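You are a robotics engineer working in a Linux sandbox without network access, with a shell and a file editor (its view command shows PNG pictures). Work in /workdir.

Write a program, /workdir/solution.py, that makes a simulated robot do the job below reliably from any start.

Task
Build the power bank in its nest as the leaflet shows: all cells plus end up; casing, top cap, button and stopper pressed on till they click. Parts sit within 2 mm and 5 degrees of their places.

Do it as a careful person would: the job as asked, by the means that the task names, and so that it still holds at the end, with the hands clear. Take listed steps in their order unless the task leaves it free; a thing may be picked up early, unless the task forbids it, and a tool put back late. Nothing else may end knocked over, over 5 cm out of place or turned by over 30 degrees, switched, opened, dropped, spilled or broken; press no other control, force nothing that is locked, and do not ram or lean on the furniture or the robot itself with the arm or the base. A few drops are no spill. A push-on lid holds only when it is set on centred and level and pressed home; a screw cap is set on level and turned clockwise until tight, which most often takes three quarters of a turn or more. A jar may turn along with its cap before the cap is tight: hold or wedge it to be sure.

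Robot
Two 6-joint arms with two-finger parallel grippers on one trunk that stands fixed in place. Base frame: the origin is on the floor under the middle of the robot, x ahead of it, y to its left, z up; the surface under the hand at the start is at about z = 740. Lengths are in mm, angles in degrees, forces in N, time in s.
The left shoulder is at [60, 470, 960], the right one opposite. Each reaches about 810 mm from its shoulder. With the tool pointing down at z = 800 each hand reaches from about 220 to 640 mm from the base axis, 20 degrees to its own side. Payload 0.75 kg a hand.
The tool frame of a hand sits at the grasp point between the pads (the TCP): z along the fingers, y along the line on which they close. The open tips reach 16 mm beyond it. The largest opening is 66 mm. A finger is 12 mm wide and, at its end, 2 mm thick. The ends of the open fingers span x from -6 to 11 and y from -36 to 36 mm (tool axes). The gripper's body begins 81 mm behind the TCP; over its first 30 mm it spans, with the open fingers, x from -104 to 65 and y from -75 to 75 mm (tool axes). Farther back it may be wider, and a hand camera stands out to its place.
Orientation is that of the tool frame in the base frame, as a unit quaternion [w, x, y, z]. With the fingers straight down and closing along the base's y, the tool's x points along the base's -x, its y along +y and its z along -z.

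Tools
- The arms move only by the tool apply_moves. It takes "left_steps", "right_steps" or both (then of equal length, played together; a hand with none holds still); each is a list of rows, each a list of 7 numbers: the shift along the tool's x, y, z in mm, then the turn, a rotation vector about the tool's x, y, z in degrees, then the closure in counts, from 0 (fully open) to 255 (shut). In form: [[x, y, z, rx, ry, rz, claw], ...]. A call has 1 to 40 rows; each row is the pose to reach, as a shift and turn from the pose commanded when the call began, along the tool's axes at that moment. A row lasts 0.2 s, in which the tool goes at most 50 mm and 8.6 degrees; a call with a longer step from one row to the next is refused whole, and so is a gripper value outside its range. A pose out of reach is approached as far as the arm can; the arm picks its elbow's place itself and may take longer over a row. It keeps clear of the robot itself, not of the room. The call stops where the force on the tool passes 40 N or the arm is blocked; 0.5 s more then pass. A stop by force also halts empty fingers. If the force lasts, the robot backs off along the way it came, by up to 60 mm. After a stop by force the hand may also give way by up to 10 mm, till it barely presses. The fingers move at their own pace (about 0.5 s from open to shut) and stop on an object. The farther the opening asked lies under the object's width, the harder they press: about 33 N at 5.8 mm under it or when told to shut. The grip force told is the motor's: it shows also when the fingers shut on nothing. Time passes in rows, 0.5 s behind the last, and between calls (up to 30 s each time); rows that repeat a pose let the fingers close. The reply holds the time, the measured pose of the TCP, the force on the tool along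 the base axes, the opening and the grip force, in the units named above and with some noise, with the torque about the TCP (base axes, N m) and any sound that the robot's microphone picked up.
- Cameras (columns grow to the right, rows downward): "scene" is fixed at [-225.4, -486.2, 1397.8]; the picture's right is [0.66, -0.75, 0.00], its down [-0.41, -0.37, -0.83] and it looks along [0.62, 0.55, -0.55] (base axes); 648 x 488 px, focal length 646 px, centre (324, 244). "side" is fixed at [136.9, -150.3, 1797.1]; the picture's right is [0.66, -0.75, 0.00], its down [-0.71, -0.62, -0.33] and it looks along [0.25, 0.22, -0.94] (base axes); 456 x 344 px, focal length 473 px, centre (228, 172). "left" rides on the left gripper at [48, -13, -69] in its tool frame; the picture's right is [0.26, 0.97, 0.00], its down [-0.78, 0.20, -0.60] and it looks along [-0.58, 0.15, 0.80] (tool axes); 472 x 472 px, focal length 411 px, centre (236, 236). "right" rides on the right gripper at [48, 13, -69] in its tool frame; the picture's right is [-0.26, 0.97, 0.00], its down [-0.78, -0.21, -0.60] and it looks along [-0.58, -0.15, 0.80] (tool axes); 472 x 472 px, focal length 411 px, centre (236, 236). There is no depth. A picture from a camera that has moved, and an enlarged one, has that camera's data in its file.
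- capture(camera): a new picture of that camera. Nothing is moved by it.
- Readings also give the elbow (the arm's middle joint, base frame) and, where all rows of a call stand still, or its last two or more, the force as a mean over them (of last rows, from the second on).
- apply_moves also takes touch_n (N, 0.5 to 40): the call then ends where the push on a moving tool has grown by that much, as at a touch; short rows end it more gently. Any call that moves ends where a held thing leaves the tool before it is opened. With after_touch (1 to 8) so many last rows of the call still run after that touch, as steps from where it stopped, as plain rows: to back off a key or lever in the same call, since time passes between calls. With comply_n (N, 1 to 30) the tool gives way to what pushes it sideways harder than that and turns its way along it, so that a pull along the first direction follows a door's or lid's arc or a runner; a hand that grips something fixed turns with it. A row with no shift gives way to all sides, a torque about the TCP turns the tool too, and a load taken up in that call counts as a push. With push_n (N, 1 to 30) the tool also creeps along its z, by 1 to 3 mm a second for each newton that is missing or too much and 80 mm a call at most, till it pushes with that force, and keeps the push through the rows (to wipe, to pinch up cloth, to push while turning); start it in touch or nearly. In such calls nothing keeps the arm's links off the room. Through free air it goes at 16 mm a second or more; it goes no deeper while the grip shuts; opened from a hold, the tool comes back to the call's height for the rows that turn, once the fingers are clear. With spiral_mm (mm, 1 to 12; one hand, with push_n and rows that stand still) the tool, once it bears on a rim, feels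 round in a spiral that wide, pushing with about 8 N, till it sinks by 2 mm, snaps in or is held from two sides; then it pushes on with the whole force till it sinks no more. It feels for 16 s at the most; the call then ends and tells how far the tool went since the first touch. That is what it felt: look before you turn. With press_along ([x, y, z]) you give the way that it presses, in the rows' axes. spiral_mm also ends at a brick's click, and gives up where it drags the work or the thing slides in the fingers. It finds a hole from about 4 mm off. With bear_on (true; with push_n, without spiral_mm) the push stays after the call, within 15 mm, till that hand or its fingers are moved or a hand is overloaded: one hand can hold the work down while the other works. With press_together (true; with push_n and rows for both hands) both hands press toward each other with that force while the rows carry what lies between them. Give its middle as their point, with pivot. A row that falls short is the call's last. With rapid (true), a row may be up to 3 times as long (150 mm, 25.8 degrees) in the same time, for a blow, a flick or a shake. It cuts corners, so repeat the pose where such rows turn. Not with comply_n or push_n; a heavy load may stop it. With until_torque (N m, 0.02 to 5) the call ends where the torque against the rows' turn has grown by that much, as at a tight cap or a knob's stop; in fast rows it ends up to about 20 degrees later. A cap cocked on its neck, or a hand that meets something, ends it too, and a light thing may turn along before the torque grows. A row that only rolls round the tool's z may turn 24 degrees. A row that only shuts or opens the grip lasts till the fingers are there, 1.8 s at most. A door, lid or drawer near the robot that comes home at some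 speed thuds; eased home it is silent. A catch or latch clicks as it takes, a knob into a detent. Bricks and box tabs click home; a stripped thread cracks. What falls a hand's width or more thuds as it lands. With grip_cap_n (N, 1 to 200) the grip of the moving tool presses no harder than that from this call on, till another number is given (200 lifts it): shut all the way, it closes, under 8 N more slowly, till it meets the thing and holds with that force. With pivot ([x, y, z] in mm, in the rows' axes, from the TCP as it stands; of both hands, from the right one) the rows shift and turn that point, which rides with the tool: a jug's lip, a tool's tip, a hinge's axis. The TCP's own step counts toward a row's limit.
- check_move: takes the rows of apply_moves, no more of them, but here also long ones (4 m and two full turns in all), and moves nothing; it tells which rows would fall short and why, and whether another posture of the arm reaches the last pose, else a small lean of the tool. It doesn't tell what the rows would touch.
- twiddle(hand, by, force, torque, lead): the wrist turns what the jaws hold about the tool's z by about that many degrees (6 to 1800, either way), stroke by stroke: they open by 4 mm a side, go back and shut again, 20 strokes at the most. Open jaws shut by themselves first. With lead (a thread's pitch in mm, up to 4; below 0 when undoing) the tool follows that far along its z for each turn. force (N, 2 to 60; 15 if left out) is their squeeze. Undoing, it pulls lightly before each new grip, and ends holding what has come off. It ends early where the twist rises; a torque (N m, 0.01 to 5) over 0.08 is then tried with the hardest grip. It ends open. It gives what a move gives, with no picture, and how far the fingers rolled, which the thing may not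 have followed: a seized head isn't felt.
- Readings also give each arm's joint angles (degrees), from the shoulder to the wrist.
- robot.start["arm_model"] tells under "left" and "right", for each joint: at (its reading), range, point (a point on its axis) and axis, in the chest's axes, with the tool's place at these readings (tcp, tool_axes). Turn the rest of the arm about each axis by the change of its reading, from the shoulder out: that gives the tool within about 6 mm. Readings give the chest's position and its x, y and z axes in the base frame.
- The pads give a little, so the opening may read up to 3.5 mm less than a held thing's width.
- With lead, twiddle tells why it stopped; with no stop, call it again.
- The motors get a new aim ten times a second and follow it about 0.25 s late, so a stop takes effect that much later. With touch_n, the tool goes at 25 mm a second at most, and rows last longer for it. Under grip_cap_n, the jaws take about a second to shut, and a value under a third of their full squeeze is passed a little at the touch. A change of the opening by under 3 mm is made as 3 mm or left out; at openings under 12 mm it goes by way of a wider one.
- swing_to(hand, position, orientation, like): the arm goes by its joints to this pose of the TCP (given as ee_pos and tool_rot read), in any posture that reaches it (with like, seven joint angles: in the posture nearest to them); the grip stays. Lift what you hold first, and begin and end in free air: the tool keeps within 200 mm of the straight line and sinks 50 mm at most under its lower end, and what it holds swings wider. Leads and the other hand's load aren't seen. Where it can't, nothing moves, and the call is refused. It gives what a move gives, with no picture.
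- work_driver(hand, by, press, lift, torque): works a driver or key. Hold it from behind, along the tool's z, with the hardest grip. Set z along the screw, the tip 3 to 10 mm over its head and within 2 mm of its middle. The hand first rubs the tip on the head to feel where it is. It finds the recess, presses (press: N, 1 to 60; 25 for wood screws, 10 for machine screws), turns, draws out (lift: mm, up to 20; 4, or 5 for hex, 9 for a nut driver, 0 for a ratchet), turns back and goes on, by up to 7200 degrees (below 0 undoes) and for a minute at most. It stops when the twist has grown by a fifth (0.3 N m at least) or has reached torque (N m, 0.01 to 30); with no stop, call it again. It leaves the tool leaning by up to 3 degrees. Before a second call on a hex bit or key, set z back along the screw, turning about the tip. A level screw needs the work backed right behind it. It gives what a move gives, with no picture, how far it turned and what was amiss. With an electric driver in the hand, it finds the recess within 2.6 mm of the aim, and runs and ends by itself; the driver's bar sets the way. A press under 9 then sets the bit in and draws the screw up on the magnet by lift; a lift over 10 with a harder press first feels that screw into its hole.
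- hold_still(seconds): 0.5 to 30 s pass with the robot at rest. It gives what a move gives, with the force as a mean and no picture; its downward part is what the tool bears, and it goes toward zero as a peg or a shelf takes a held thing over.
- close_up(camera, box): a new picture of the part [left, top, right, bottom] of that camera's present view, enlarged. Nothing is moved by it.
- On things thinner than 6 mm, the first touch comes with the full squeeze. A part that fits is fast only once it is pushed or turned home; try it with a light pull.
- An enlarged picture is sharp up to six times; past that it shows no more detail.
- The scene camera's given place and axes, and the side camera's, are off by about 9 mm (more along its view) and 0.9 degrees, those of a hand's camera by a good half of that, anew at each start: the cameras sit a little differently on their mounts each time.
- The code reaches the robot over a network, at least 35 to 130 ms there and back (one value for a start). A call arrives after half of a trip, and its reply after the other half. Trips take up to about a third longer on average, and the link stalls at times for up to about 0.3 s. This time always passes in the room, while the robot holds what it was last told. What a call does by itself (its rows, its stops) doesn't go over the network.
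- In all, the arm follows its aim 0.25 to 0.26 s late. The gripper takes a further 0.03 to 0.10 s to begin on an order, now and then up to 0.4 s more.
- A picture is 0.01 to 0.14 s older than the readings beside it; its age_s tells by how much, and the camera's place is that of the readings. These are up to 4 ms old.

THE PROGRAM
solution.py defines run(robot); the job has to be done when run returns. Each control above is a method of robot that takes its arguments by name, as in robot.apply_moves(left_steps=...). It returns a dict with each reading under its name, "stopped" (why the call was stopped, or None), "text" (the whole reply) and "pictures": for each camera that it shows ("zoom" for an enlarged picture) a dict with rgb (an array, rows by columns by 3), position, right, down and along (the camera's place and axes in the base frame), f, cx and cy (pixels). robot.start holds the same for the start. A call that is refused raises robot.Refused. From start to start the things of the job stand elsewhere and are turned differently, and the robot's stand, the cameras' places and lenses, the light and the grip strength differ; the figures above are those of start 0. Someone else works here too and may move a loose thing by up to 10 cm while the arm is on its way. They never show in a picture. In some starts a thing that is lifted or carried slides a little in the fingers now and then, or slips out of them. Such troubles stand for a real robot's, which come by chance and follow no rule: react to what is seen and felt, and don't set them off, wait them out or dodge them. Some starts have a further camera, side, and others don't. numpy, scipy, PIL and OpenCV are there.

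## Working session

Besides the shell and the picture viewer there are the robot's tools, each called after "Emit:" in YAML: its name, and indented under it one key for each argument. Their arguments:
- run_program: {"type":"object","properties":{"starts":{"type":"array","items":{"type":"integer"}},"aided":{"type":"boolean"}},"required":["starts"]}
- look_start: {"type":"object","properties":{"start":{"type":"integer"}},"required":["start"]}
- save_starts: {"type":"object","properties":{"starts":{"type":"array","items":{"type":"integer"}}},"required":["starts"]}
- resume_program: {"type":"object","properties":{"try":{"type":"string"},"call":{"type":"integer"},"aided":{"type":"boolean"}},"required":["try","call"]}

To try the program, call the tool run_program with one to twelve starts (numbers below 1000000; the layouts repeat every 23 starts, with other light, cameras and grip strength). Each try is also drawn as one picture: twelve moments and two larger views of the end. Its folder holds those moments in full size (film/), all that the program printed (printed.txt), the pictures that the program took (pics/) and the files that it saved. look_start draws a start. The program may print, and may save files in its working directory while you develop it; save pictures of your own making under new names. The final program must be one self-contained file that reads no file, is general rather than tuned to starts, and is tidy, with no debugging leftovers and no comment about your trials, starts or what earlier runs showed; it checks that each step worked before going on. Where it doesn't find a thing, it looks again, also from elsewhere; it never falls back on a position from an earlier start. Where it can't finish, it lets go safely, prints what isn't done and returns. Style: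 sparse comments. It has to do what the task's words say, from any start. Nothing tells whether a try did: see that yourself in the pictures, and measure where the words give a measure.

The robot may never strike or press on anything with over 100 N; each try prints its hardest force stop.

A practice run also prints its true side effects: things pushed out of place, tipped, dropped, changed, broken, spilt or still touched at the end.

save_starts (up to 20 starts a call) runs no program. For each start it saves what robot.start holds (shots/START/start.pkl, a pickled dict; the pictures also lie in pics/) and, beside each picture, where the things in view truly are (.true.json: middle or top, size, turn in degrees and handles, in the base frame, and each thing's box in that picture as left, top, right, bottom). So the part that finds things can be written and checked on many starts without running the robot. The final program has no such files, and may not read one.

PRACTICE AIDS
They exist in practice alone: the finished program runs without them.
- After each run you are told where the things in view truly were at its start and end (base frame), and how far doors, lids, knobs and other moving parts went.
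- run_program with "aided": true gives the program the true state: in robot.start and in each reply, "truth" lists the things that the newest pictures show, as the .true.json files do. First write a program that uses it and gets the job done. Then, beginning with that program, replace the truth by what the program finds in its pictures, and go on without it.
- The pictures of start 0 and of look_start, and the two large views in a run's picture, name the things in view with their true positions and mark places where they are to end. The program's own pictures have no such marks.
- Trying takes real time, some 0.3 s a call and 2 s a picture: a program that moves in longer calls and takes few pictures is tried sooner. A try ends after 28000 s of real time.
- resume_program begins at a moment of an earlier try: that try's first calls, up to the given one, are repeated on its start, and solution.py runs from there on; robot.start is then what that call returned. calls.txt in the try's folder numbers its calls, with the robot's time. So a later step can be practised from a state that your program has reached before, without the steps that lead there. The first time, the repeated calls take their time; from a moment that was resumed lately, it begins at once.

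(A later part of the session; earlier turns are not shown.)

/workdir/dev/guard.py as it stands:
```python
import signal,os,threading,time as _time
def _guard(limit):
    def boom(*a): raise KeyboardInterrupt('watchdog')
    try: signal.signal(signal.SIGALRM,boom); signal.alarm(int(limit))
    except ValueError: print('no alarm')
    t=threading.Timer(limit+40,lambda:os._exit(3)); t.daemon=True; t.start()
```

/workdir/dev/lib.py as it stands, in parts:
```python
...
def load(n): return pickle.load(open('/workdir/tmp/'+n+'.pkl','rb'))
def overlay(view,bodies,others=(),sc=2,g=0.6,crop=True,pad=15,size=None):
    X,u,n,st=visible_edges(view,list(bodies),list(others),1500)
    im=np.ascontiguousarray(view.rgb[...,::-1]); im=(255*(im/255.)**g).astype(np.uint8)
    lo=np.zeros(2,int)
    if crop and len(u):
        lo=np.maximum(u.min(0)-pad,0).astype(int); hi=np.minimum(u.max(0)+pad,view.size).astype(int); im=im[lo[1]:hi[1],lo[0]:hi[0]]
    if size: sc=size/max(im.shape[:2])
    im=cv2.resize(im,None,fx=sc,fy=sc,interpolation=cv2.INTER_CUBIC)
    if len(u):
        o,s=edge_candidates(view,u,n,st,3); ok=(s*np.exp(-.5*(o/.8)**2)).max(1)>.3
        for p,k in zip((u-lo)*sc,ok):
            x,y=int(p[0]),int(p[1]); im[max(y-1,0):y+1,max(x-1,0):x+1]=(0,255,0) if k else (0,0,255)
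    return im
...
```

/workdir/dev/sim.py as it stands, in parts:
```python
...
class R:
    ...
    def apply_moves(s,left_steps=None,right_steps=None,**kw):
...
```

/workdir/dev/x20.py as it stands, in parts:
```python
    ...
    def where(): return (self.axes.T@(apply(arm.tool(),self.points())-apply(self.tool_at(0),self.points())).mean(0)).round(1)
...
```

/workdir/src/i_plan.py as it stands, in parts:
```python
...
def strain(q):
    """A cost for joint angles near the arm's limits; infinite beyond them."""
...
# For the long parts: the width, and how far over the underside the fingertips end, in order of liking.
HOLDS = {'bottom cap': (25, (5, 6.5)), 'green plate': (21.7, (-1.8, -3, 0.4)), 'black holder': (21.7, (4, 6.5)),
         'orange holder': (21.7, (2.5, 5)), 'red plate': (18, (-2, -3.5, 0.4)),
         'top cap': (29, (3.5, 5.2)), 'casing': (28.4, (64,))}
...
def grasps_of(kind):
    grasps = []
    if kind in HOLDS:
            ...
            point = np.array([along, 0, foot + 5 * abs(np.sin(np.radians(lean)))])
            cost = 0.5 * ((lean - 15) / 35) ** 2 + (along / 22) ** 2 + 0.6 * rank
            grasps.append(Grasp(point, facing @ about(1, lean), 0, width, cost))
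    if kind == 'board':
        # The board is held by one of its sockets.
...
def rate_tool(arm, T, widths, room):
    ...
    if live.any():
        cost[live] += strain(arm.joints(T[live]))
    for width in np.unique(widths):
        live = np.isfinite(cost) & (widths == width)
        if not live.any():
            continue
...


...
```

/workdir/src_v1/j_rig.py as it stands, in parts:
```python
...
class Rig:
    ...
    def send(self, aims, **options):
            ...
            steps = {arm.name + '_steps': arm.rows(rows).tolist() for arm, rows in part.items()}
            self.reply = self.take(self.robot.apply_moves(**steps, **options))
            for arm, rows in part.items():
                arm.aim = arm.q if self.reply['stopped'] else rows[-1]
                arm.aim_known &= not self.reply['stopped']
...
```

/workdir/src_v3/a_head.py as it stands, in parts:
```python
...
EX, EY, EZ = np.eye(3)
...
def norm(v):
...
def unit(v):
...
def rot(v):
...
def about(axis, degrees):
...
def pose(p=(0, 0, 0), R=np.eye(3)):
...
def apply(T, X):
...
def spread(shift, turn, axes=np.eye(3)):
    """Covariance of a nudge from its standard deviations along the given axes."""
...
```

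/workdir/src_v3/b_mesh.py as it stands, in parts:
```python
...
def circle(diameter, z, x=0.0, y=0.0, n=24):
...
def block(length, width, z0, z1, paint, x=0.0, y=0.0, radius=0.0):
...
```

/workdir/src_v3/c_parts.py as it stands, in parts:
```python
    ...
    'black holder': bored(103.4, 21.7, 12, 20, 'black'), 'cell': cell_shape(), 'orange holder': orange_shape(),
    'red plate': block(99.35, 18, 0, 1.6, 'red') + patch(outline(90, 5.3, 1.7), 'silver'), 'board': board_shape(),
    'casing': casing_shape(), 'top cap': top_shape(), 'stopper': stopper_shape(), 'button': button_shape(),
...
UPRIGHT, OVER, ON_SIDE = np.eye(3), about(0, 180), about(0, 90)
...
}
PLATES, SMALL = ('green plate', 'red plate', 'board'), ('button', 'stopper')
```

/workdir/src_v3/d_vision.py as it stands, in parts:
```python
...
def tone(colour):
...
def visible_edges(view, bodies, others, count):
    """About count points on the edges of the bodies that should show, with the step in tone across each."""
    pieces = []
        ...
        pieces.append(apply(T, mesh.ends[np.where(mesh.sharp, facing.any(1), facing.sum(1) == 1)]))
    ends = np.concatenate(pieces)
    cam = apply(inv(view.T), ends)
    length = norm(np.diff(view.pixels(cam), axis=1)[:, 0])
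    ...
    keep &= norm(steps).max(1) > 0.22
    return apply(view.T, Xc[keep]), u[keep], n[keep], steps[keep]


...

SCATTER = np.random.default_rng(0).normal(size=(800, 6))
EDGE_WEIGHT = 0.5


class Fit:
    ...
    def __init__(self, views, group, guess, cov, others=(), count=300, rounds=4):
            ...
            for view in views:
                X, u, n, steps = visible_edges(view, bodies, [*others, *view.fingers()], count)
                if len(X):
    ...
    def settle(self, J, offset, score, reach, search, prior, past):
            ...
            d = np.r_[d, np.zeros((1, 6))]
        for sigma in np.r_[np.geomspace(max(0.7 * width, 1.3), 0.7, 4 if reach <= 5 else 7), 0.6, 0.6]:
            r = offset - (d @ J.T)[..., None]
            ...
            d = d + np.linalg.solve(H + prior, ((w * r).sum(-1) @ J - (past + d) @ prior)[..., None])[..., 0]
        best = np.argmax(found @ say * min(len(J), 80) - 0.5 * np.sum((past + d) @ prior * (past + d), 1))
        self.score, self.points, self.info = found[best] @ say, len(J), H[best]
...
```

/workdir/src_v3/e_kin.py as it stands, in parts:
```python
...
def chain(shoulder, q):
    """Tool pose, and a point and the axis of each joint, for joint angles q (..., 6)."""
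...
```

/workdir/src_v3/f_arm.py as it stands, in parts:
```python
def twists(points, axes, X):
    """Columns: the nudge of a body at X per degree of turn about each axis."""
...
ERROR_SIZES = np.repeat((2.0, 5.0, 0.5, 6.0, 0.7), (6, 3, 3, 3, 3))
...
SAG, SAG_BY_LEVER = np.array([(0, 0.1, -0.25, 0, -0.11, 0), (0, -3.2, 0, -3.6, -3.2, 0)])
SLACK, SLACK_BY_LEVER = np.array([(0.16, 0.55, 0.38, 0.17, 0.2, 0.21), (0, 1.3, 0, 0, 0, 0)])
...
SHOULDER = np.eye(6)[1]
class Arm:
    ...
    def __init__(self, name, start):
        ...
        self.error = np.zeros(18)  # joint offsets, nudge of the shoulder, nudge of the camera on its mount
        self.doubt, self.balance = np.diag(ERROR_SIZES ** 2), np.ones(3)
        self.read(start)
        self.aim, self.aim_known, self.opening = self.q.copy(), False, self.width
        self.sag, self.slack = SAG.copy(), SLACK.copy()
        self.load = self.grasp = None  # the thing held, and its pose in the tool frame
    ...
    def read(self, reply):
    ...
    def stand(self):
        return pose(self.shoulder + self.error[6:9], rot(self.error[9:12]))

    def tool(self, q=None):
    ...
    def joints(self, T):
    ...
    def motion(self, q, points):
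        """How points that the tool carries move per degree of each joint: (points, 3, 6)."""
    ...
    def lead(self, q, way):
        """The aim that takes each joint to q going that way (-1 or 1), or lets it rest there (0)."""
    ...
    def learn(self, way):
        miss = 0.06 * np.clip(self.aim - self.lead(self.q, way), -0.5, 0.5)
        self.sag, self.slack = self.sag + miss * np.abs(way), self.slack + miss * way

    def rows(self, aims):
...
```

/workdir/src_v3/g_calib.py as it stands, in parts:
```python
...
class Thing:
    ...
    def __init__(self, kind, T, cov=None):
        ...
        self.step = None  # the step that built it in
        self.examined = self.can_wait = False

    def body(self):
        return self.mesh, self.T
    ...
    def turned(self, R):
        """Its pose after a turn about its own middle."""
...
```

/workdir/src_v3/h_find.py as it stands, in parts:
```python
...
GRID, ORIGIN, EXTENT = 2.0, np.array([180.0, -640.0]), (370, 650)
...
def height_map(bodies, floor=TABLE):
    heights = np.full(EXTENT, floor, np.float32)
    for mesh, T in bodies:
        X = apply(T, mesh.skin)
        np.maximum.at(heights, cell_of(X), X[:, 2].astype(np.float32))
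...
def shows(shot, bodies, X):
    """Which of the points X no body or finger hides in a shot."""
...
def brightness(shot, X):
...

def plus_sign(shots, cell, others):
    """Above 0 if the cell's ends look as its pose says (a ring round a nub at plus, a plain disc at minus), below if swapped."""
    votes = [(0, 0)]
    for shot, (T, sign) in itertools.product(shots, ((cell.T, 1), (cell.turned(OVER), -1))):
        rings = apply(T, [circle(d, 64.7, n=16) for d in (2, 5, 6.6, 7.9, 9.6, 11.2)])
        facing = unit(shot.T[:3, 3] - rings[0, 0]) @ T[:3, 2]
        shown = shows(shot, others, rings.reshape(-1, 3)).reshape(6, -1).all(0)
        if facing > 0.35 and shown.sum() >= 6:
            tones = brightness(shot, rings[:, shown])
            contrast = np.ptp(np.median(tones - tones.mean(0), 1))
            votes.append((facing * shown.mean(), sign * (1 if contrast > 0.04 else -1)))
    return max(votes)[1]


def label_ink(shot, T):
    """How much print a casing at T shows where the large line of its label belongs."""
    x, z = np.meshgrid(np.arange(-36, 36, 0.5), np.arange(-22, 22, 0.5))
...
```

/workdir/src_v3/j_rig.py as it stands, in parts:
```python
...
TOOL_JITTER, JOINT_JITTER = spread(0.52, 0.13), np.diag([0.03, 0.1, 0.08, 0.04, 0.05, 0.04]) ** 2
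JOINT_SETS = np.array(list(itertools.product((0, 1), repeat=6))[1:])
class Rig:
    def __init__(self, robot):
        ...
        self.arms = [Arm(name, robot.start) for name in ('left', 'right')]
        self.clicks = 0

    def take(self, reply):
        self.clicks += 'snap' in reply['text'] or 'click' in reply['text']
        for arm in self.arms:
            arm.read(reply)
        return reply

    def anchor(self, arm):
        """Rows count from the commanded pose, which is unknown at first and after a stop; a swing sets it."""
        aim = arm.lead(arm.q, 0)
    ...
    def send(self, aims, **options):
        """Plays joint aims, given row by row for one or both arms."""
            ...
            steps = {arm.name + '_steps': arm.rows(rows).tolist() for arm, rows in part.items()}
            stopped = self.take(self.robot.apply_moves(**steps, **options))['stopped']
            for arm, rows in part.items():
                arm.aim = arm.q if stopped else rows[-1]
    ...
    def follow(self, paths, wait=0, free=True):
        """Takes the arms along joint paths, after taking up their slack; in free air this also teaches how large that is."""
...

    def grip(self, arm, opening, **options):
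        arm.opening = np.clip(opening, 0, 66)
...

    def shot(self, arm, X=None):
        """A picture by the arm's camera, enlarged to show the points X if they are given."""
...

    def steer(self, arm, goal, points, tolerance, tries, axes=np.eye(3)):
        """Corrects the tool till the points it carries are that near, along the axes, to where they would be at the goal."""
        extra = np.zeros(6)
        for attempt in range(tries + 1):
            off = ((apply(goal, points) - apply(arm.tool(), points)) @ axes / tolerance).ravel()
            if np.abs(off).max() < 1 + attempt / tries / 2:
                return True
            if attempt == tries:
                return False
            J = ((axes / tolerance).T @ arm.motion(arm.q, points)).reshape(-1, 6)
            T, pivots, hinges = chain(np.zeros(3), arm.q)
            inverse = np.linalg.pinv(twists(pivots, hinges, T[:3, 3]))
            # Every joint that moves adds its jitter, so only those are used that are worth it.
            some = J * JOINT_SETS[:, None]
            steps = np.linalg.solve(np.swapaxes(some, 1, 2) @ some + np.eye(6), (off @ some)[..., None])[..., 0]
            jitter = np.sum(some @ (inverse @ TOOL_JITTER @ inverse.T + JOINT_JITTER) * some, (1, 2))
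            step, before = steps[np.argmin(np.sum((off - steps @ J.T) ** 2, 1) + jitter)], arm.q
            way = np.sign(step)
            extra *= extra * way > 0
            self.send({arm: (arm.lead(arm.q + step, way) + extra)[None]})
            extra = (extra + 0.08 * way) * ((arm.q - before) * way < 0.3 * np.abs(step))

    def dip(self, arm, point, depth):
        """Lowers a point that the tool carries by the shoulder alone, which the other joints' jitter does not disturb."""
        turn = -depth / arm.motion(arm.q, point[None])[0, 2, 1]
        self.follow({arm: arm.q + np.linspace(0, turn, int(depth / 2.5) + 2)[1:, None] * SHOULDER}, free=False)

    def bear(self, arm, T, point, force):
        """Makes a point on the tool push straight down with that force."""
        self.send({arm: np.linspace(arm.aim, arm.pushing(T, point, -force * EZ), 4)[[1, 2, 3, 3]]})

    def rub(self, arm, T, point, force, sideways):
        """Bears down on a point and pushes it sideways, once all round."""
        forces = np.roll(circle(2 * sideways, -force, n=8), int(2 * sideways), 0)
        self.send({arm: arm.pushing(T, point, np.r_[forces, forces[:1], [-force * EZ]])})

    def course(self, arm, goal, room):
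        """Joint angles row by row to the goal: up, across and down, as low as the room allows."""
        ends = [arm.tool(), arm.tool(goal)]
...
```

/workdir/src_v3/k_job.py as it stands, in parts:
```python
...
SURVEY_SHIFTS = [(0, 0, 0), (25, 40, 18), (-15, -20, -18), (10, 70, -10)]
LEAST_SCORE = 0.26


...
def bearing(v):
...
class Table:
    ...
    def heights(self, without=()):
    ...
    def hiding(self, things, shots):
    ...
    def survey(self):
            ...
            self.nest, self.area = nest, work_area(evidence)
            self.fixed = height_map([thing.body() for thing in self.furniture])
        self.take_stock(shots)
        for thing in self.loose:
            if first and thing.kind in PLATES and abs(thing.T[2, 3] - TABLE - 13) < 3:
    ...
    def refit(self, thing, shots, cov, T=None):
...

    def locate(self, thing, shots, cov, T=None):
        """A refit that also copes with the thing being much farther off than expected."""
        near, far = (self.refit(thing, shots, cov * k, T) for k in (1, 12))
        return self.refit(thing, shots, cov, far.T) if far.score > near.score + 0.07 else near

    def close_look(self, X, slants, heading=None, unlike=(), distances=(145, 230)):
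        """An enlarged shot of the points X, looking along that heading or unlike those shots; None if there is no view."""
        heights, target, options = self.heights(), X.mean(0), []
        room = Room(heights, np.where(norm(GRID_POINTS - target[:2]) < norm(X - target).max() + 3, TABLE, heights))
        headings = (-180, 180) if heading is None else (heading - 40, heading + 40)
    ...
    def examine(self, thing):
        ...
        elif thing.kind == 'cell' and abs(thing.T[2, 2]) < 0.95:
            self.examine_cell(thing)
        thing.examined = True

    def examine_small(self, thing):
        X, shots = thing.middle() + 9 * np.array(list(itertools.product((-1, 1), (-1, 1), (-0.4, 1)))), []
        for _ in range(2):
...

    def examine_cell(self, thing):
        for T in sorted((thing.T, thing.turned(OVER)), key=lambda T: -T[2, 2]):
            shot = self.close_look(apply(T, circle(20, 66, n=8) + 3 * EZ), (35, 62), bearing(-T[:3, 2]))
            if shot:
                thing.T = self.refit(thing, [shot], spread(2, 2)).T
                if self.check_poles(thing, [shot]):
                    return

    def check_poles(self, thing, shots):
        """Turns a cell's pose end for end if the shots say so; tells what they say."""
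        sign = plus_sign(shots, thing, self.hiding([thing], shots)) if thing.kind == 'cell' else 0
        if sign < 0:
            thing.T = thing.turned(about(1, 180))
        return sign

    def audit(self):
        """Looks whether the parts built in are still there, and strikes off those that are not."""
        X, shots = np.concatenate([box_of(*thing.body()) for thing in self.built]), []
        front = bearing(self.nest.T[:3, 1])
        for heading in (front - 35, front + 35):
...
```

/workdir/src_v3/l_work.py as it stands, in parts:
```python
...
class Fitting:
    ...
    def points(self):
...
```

View /workdir/tmp/m1.png

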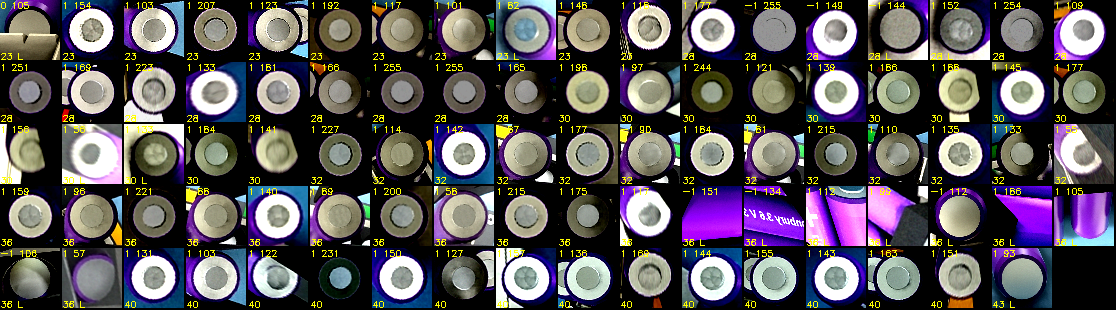

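```bash
cd /workdir; cat > dev/t55.py <<'E'
exec(open('/workdir/dev/lib.py').read())
out=pickle.load(open('/workdir/tmp/ends.pkl','rb')); r=[]
for i,(s,c,p,f,up,im) in enumerate(out):
    g=cv2.GaussianBlur(im.astype(np.float32).mean(-1),(0,0),.8); D=np.arange(5,11.3,.7); P=np.array([circle(d,0,n=16) for d in D])
    t=tone(cv2.remap(g,((P[...,0]+10)*59/20).astype(np.float32),((P[...,1]+10)*59/20).astype(np.float32),cv2.INTER_LINEAR))
    a=np.median(np.abs(np.diff(t,axis=0)).max(0)); b=np.median(np.ptp(np.diff(t,axis=0),axis=0)); m=np.ptp(np.median(t-t.mean(0),1))
    r.append((a,b,m,i,s,p,up,np.exp(np.median(t))-10))
for x in sorted(r)[:22]: print('%.3f %.3f %.3f #%d %s %s up %.1f tone %.0f'%x)
E
OMP_NUM_THREADS=1 timeout 100 python3 dev/t55.py
```

```text
0.003 0.005 0.005 #12 28 -1 up 1.0 tone 254
0.007 0.006 0.005 #88 43 1 up 0.0 tone 93
0.008 0.010 0.015 #0 23 0 up 0.0 tone 101
0.008 0.007 0.014 #65 36 -1 up 0.1 tone 146
0.012 0.008 0.048 #69 36 -1 up 0.2 tone 116
0.013 0.019 0.012 #14 28 -1 up 0.0 tone 143
0.027 0.036 0.024 #70 36 1 up 0.2 tone 183
0.028 0.026 0.040 #71 36 1 up 0.6 tone 103
0.028 0.041 0.044 #16 28 1 up 1.0 tone 252
0.030 0.019 0.134 #72 36 -1 up 0.2 tone 99
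0.031 0.046 0.039 #7 23 1 up 1.0 tone 101
0.033 0.025 0.144 #73 36 1 up 0.2 tone 55
0.034 0.044 0.080 #27 30 1 up 1.0 tone 203
0.036 0.046 0.017 #68 36 1 up 0.7 tone 112
0.040 0.068 0.065 #62 36 1 up 1.0 tone 217
0.044 0.074 0.082 #40 30 1 up 1.0 tone 140
0.045 0.052 0.095 #25 28 1 up 1.0 tone 235
0.046 0.055 0.092 #18 28 1 up 1.0 tone 233
0.046 0.069 0.020 #36 30 1 up 1.0 tone 153
0.046 0.067 0.117 #15 28 1 up 0.0 tone 142
0.047 0.059 0.068 #59 36 1 up 1.0 tone 87
0.047 0.037 0.128 #66 36 -1 up 0.0 tone 134
```

```bash
cd /workdir; grep -h "out of reach" runs/03[23]_start*/log.txt | sed 's/.*EXTRA//; s/[0-9.]\+/#/g' | sort | uniq -c; cat > dev/ed.py <<'E'
def sub(f,a,b):
    f='/workdir/src/'+f if '/' not in f else f
    s=open(f).read(); assert s.count(a)==1,(f,s.count(a),a[:80]); open(f,'w').write(s.replace(a,b))
def cut(f,a,b,new):
    """replace from the start of a up to (not including) b"""
    f='/workdir/src/'+f if '/' not in f else f
    s=open(f).read(); assert s.count(a)==1,(f,s.count(a),a[:80]); i=s.index(a); j=s.index(b,i+1) if b else len(s); open(f,'w').write(s[:i]+new+s[j:])
E
python3 - <<'E'
exec(open('/workdir/dev/ed.py').read())
# parts
sub('c_parts.py',"block(99.35, 18, 0, 1.6, 'red')","block(99.6, 18.3, 0, 1.6, 'red')")
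sub('c_parts.py',"PLATES, SMALL = ('green plate', 'red plate', 'board'), ('button', 'stopper')","THIN, SMALL = ('green plate', 'red plate'), ('button', 'stopper')\nPLATES = (*THIN, 'board')")
sub('i_plan.py',"'green plate': (21.7, (-1.8, -3, 0.4))","'green plate': (21.7, (-2.2, -3.4, 0.4))")
sub('i_plan.py',"'red plate': (18, (-2, -3.5, 0.4))","'red plate': (18.3, (-2, -3, 0.4))")
sub('i_plan.py',"""            cost = 0.5 * ((lean - 15) / 35) ** 2 + (along / 22) ** 2 + 0.6 * rank
""","""            cost = 0.5 * ((lean - 15) / 35) ** 2 + (along / 22) ** 2 + 0.6 * rank
            cost += (kind in THIN and foot > 0) * (4 + (lean / 20) ** 2)
""")
sub('i_plan.py',"""        cost[live] += strain(arm.joints(T[live]))
""","""        cost[live] += strain(arm.joints(T[live]))
    for failed in arm.shunned:
        cost += 2.5 * (norm(T[..., :3, 3] - failed[:3, 3]) < 20) * (np.sum(T[..., :3, :3] * failed[:3, :3], (-1, -2)) > 2.94)
""")
# vision
sub('d_vision.py','''that should show, with the step in tone across each."""''','''that should show.

    Gives the points, their pixels, the normals there, the steps in tone across them and their bodies' numbers.
    """''')
sub('d_vision.py',"    ends = np.concatenate(pieces)\n","    ends, body = np.concatenate(pieces), np.repeat(np.arange(len(bodies)), [len(piece) for piece in pieces])\n")
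sub('d_vision.py',"n[keep], steps[keep]\n","n[keep], steps[keep], body[index][seen][keep]\n")
sub('d_vision.py',"X, u, n, steps = visible_edges","X, u, n, steps, _ = visible_edges")
sub('d_vision.py',"""SCATTER = np.random.default_rng(0).normal(size=(800, 6))
EDGE_WEIGHT = 0.5
""",'''def match_edges(J, offset, score, d, prior, past, sigmas, weight):
    """Improves the nudges d till edges meet their candidates; also tells how well each does, and the information gained."""
    for sigma in sigmas:
        r = offset - (d @ J.T)[..., None]
        w = score * np.exp(-0.5 * (r / sigma) ** 2)
        found = w.max(-1)
        w *= weight * min(1, 1 / sigma) / (w.sum(-1, keepdims=True) + 0.25)
        H = J.T @ (w.sum(-1)[..., None] * J)
        d = d + np.linalg.solve(H + prior, ((w * r).sum(-1) @ J - (past + d) @ prior)[..., None])[..., 0]
    return d, found, H


SCATTER = np.random.default_rng(0).normal(size=(800, 6))
''')
cut('d_vision.py',"        for sigma in np.r_[np.geomspace","        best = np.argmax(found","""        sigmas = np.r_[np.geomspace(max(0.7 * width, 1.3), 0.7, 4 if reach <= 5 else 7), 0.6, 0.6]
        d, found, H = match_edges(J, offset, score, d, prior, past, sigmas, 0.5)
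""")
# arm
sub('f_arm.py',"        self.doubt, self.balance = np.diag(ERROR_SIZES ** 2), np.ones(3)\n","        self.doubt, self.balance = np.diag(ERROR_SIZES ** 2), np.ones(3)\n        self.trim = np.eye(4)  # a further correction that holds for one piece of work\n        self.shunned = []  # tool poses at which something went wrong\n")
sub('f_arm.py',"return pose(self.shoulder + self.error[6:9], rot(self.error[9:12]))","return self.trim @ pose(self.shoulder + self.error[6:9], rot(self.error[9:12]))")
sub('f_arm.py',"""        self.sag, self.slack = self.sag + miss * np.abs(way), self.slack + miss * way
""","""        self.sag = SAG + np.clip(self.sag - SAG + miss * np.abs(way), -0.25, 0.25)
        self.slack = SLACK + np.clip(self.slack - SLACK + miss * way, -0.12, 0.12)
""")
# polarity
cut('h_find.py',"def plus_sign(","def label_ink",'''def plus_sign(shots, cell, others):
    """Above 0 if the cell's ends look as its pose says (a nub at plus, a plain disc at minus), below if swapped."""
    votes = 0.0
    for shot, (T, sign) in itertools.product(shots, ((cell.T, 1), (cell.turned(OVER), -1))):
        rings = apply(T, [circle(d, 64.8, n=16) for d in np.arange(5, 11.3, 0.7)])
        facing = unit(shot.T[:3, 3] - rings[0, 0]) @ T[:3, 2]
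        shown = shows(shot, others, rings.reshape(-1, 3)).reshape(-1, 16).all(0)
        if facing > 0.35 and shown.sum() >= 6:
            tones = brightness(shot, rings[:, shown])
            relief = np.median(np.ptp(np.diff(tones, axis=0), axis=0))
            glare = np.median(tones) > tone(235)
            votes += sign * min(facing / 0.6, 1) * shown.mean() * np.clip(2 * np.log(relief / 0.029 + 1e-3), 0 if glare else -1, 2)
    return votes


''')
sub('g_calib.py',"        self.examined = self.can_wait = False\n","        self.examined = self.can_wait = False\n        self.polarity = 0.0  # how sure it is that a cell's plus end is where its pose has it\n")
cut('k_job.py',"    def examine_cell(","    def audit",'''    def examine_cell(self, thing):
        for T in sorted((thing.T, thing.turned(OVER)), key=lambda T: -T[2, 2]) * 2:
            shot = self.close_look(apply(T, circle(20, 66, n=8) + 3 * EZ), (35, 62), bearing(-T[:3, 2]))
            if shot:
                thing.T = self.refit(thing, [shot], spread(2, 2)).T
                self.check_poles(thing, [shot])
            if thing.polarity > 1.2:
                return

    def check_poles(self, thing, shots):
        """Turns a cell's pose end for end if the shots, with all seen before, say so; tells whether it did."""
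        if thing.kind == 'cell' and thing.polarity < 3:
            thing.polarity += plus_sign(shots, thing, self.hiding([thing], shots))
        swapped = thing.polarity < 0
        if swapped:
            thing.T, thing.polarity = thing.turned(about(1, 180)), -thing.polarity
        return swapped

''')
sub('k_job.py',"""            self.examine_cell(thing)
        thing.examined = True
""","""            self.examine_cell(thing)
        elif thing.kind == 'cell':
            thing.T, thing.polarity = max((thing.T, thing.turned(OVER)), key=lambda T: T[2, 2]), 1.2
        thing.examined = True
""")
# the robot's stand
sub('h_find.py',"""    heights = np.full(EXTENT, floor, np.float32)
""","""    heights = np.full(EXTENT, floor, np.float32)
    heights[0] = max(floor, STAND)
""") if 0 else None
sub('k_job.py',"            self.fixed = height_map([thing.body() for thing in self.furniture])\n","            self.fixed = height_map([thing.body() for thing in self.furniture])\n            self.fixed[0] = STAND\n")
sub('k_job.py',"LEAST_SCORE = 0.26\n","LEAST_SCORE, GOOD_SCORE = 0.26, 0.5\nSTAND = 846.0  # the height of the robot's own stand, along the near edge of the maps\n")
cut('k_job.py',"    def locate(","    def close_look",'''    def locate(self, thing, shots, cov, T=None):
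        """A refit that also copes with the thing being much farther off than expected."""
        near, far = (self.refit(thing, shots, cov * k, T) for k in (1, 12))
        if max(near.score, far.score) < GOOD_SCORE and thing.mesh.hi[0] > 45 and thing in self.loose:
            slid = [self.refit(thing, shots, cov * 6, near.T @ pose((x, 0, 0))) for x in (-45, -30, -15, 15, 30, 45)]
            far = max([far] + [fit for fit in slid if fit.score > GOOD_SCORE], key=lambda fit: fit.score)
        return self.refit(thing, shots, cov, far.T) if far.score > near.score + 0.07 else near

''')
# rig
sub('j_rig.py',"        self.clicks = 0\n","        self.clicks, self.time = 0, 0.0\n")
sub('j_rig.py',"        for arm in self.arms:\n            arm.read(reply)\n","        self.time = reply.get('time', self.time)\n        for arm in self.arms:\n            arm.read(reply)\n")
sub('j_rig.py','''which is unknown at first and after a stop; a swing sets it."""''','''which drifts and is unknown after a stop; a swing in free air sets it."""''')
sub('j_rig.py',"""            stopped = self.take(self.robot.apply_moves(**steps, **options))['stopped']
""","""            reply = self.take(self.robot.apply_moves(**steps, **options))
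            stopped = reply['stopped'] or 'out of reach' in reply['text'] and 'out of reach'
""")
cut('j_rig.py',"    def grip(","    def shot(",'''    def grip(self, arm, opening, push_on=False, **options):
        arm.opening = np.clip(opening, 0, 66)
        self.send({arm: (arm.aim if push_on else arm.lead(arm.q, 0))[None]}, **options)

''')
cut('j_rig.py',"    def steer(","    def bear(",'''    def steer(self, arm, goal, points, tolerance, tries, axes=np.eye(3)):
        """Corrects the tool till the points it carries are that near, along the axes, to where they would be at the goal."""
        tolerance, extra = np.broadcast_to(tolerance, points.shape), np.zeros((2, 6))
        for attempt in range(tries + 1):
            off = ((apply(goal, points) - apply(arm.tool(), points)) @ axes / tolerance).ravel()
            if np.abs(off).max() < 1 + attempt / tries / 2:
                return True
            if attempt == tries:
                return False
            J = (axes.T @ arm.motion(arm.q, points) / tolerance[..., None]).reshape(-1, 6)
            T, pivots, hinges = chain(np.zeros(3), arm.q)
            inverse = np.linalg.pinv(twists(pivots, hinges, T[:3, 3]))
            # Every joint that moves adds its jitter, so only those are used that are worth it.
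            some = J * JOINT_SETS[:, None]
            steps = np.linalg.solve(np.swapaxes(some, 1, 2) @ some + np.eye(6), (off @ some)[..., None])[..., 0]
            jitter = np.sum(some @ (inverse @ TOOL_JITTER @ inverse.T + JOINT_JITTER) * some, (1, 2))
            step, before = steps[np.argmin(np.sum((off - steps @ J.T) ** 2, 1) + jitter)], arm.q
            way = np.sign(step)
            ways = np.array([way < 0, way > 0])
            self.send({arm: (arm.lead(before + step, way) + (extra * ways).sum(0))[None]})
            # A joint that stuck or missed is aimed that much farther or nearer when it next goes the same way.
            stuck = (arm.q - before) * way < 0.3 * np.abs(step)
            extra += ways * np.where(stuck, 0.08 * way, 0.4 * np.clip(before + step - arm.q, -0.5, 0.5))

    def dip(self, arm, point, depth):
        """Lowers a point that the tool carries by the shoulder alone, which the other joints' jitter does not disturb."""
        turn = -depth / arm.motion(arm.q, point[None])[0, 2, 1]
        self.follow({arm: arm.q + np.linspace(0, turn, int(abs(depth) / 2.5) + 2)[1:, None] * SHOULDER}, free=False)

    def land(self, arm, point):
        """Lowers a point that is nearly there till it rests lightly on what is under it."""
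        for _ in range(3):
            before = apply(arm.tool(), point)[2]
            self.dip(arm, point, 2.4)
            if before - apply(arm.tool(), point)[2] < 1.2:
                return

''')
E
sed -i 's/X,u,n,st=visible_edges/X,u,n,st,_=visible_edges/' dev/lib.py
```

```text
     14  left hand out of reach, approached as far as the arm can: row # (row #: the arm would meet the robot's body; short by # mm and # degrees)
      1  right hand out of reach, approached as far as the arm can: row # (row #: the arm would meet the robot's body; short by # mm and # degrees)
```

```bash
cd /workdir; wc -l src/*.py dev/*.py | tail -60; cat dev/b.sh dev/build.sh
```

```text
    26 dev/t20.py
    23 dev/t21.py
    12 dev/t22.py
    12 dev/t23.py
    19 dev/t24.py
    12 dev/t25.py
    11 dev/t26.py
    29 dev/t27.py
    11 dev/t28.py
     4 dev/t29.py
     6 dev/t3.py
    15 dev/t30.py
    21 dev/t31.py
    24 dev/t32.py
    10 dev/t33.py
     8 dev/t34.py
     6 dev/t35.py
    13 dev/t36.py
    16 dev/t37.py
    19 dev/t38.py
    11 dev/t39.py
     9 dev/t4.py
    17 dev/t40.py
    15 dev/t41.py
     9 dev/t42.py
    14 dev/t43.py
    13 dev/t44.py
     9 dev/t45.py
     8 dev/t5.py
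     5 dev/t50.py
    14 dev/t51.py
    17 dev/t52.py
    14 dev/t53.py
    27 dev/t54.py
     8 dev/t55.py
    18 dev/t6.py
    34 dev/t7.py
     8 dev/t8.py
    16 dev/t8b.py
    11 dev/t8c.py
     7 dev/t9.py
     9 dev/v.py
     9 dev/v2.py
    14 dev/why.py
    19 dev/why2.py
    68 dev/x10.py
    45 dev/x11.py
    10 dev/x12.py
    17 dev/x13.py
    17 dev/x14.py
    21 dev/x15.py
    24 dev/x20.py
    67 dev/x30.py
    44 dev/x5.py
    31 dev/x6.py
    35 dev/x7.py
    31 dev/x8.py
    30 dev/x9.py
    16 dev/xlib.py
  4412 total
#!/bin/bash
cd /workdir; rm -f STOP; dev/build.sh src/*.py dev/guard.py dev/hooks.py "$@"
#!/bin/bash
# build.sh [files...] -> solution.py
cd /workdir; cat "$@" > solution.py; python3 -m py_compile solution.py && wc -l solution.py
```

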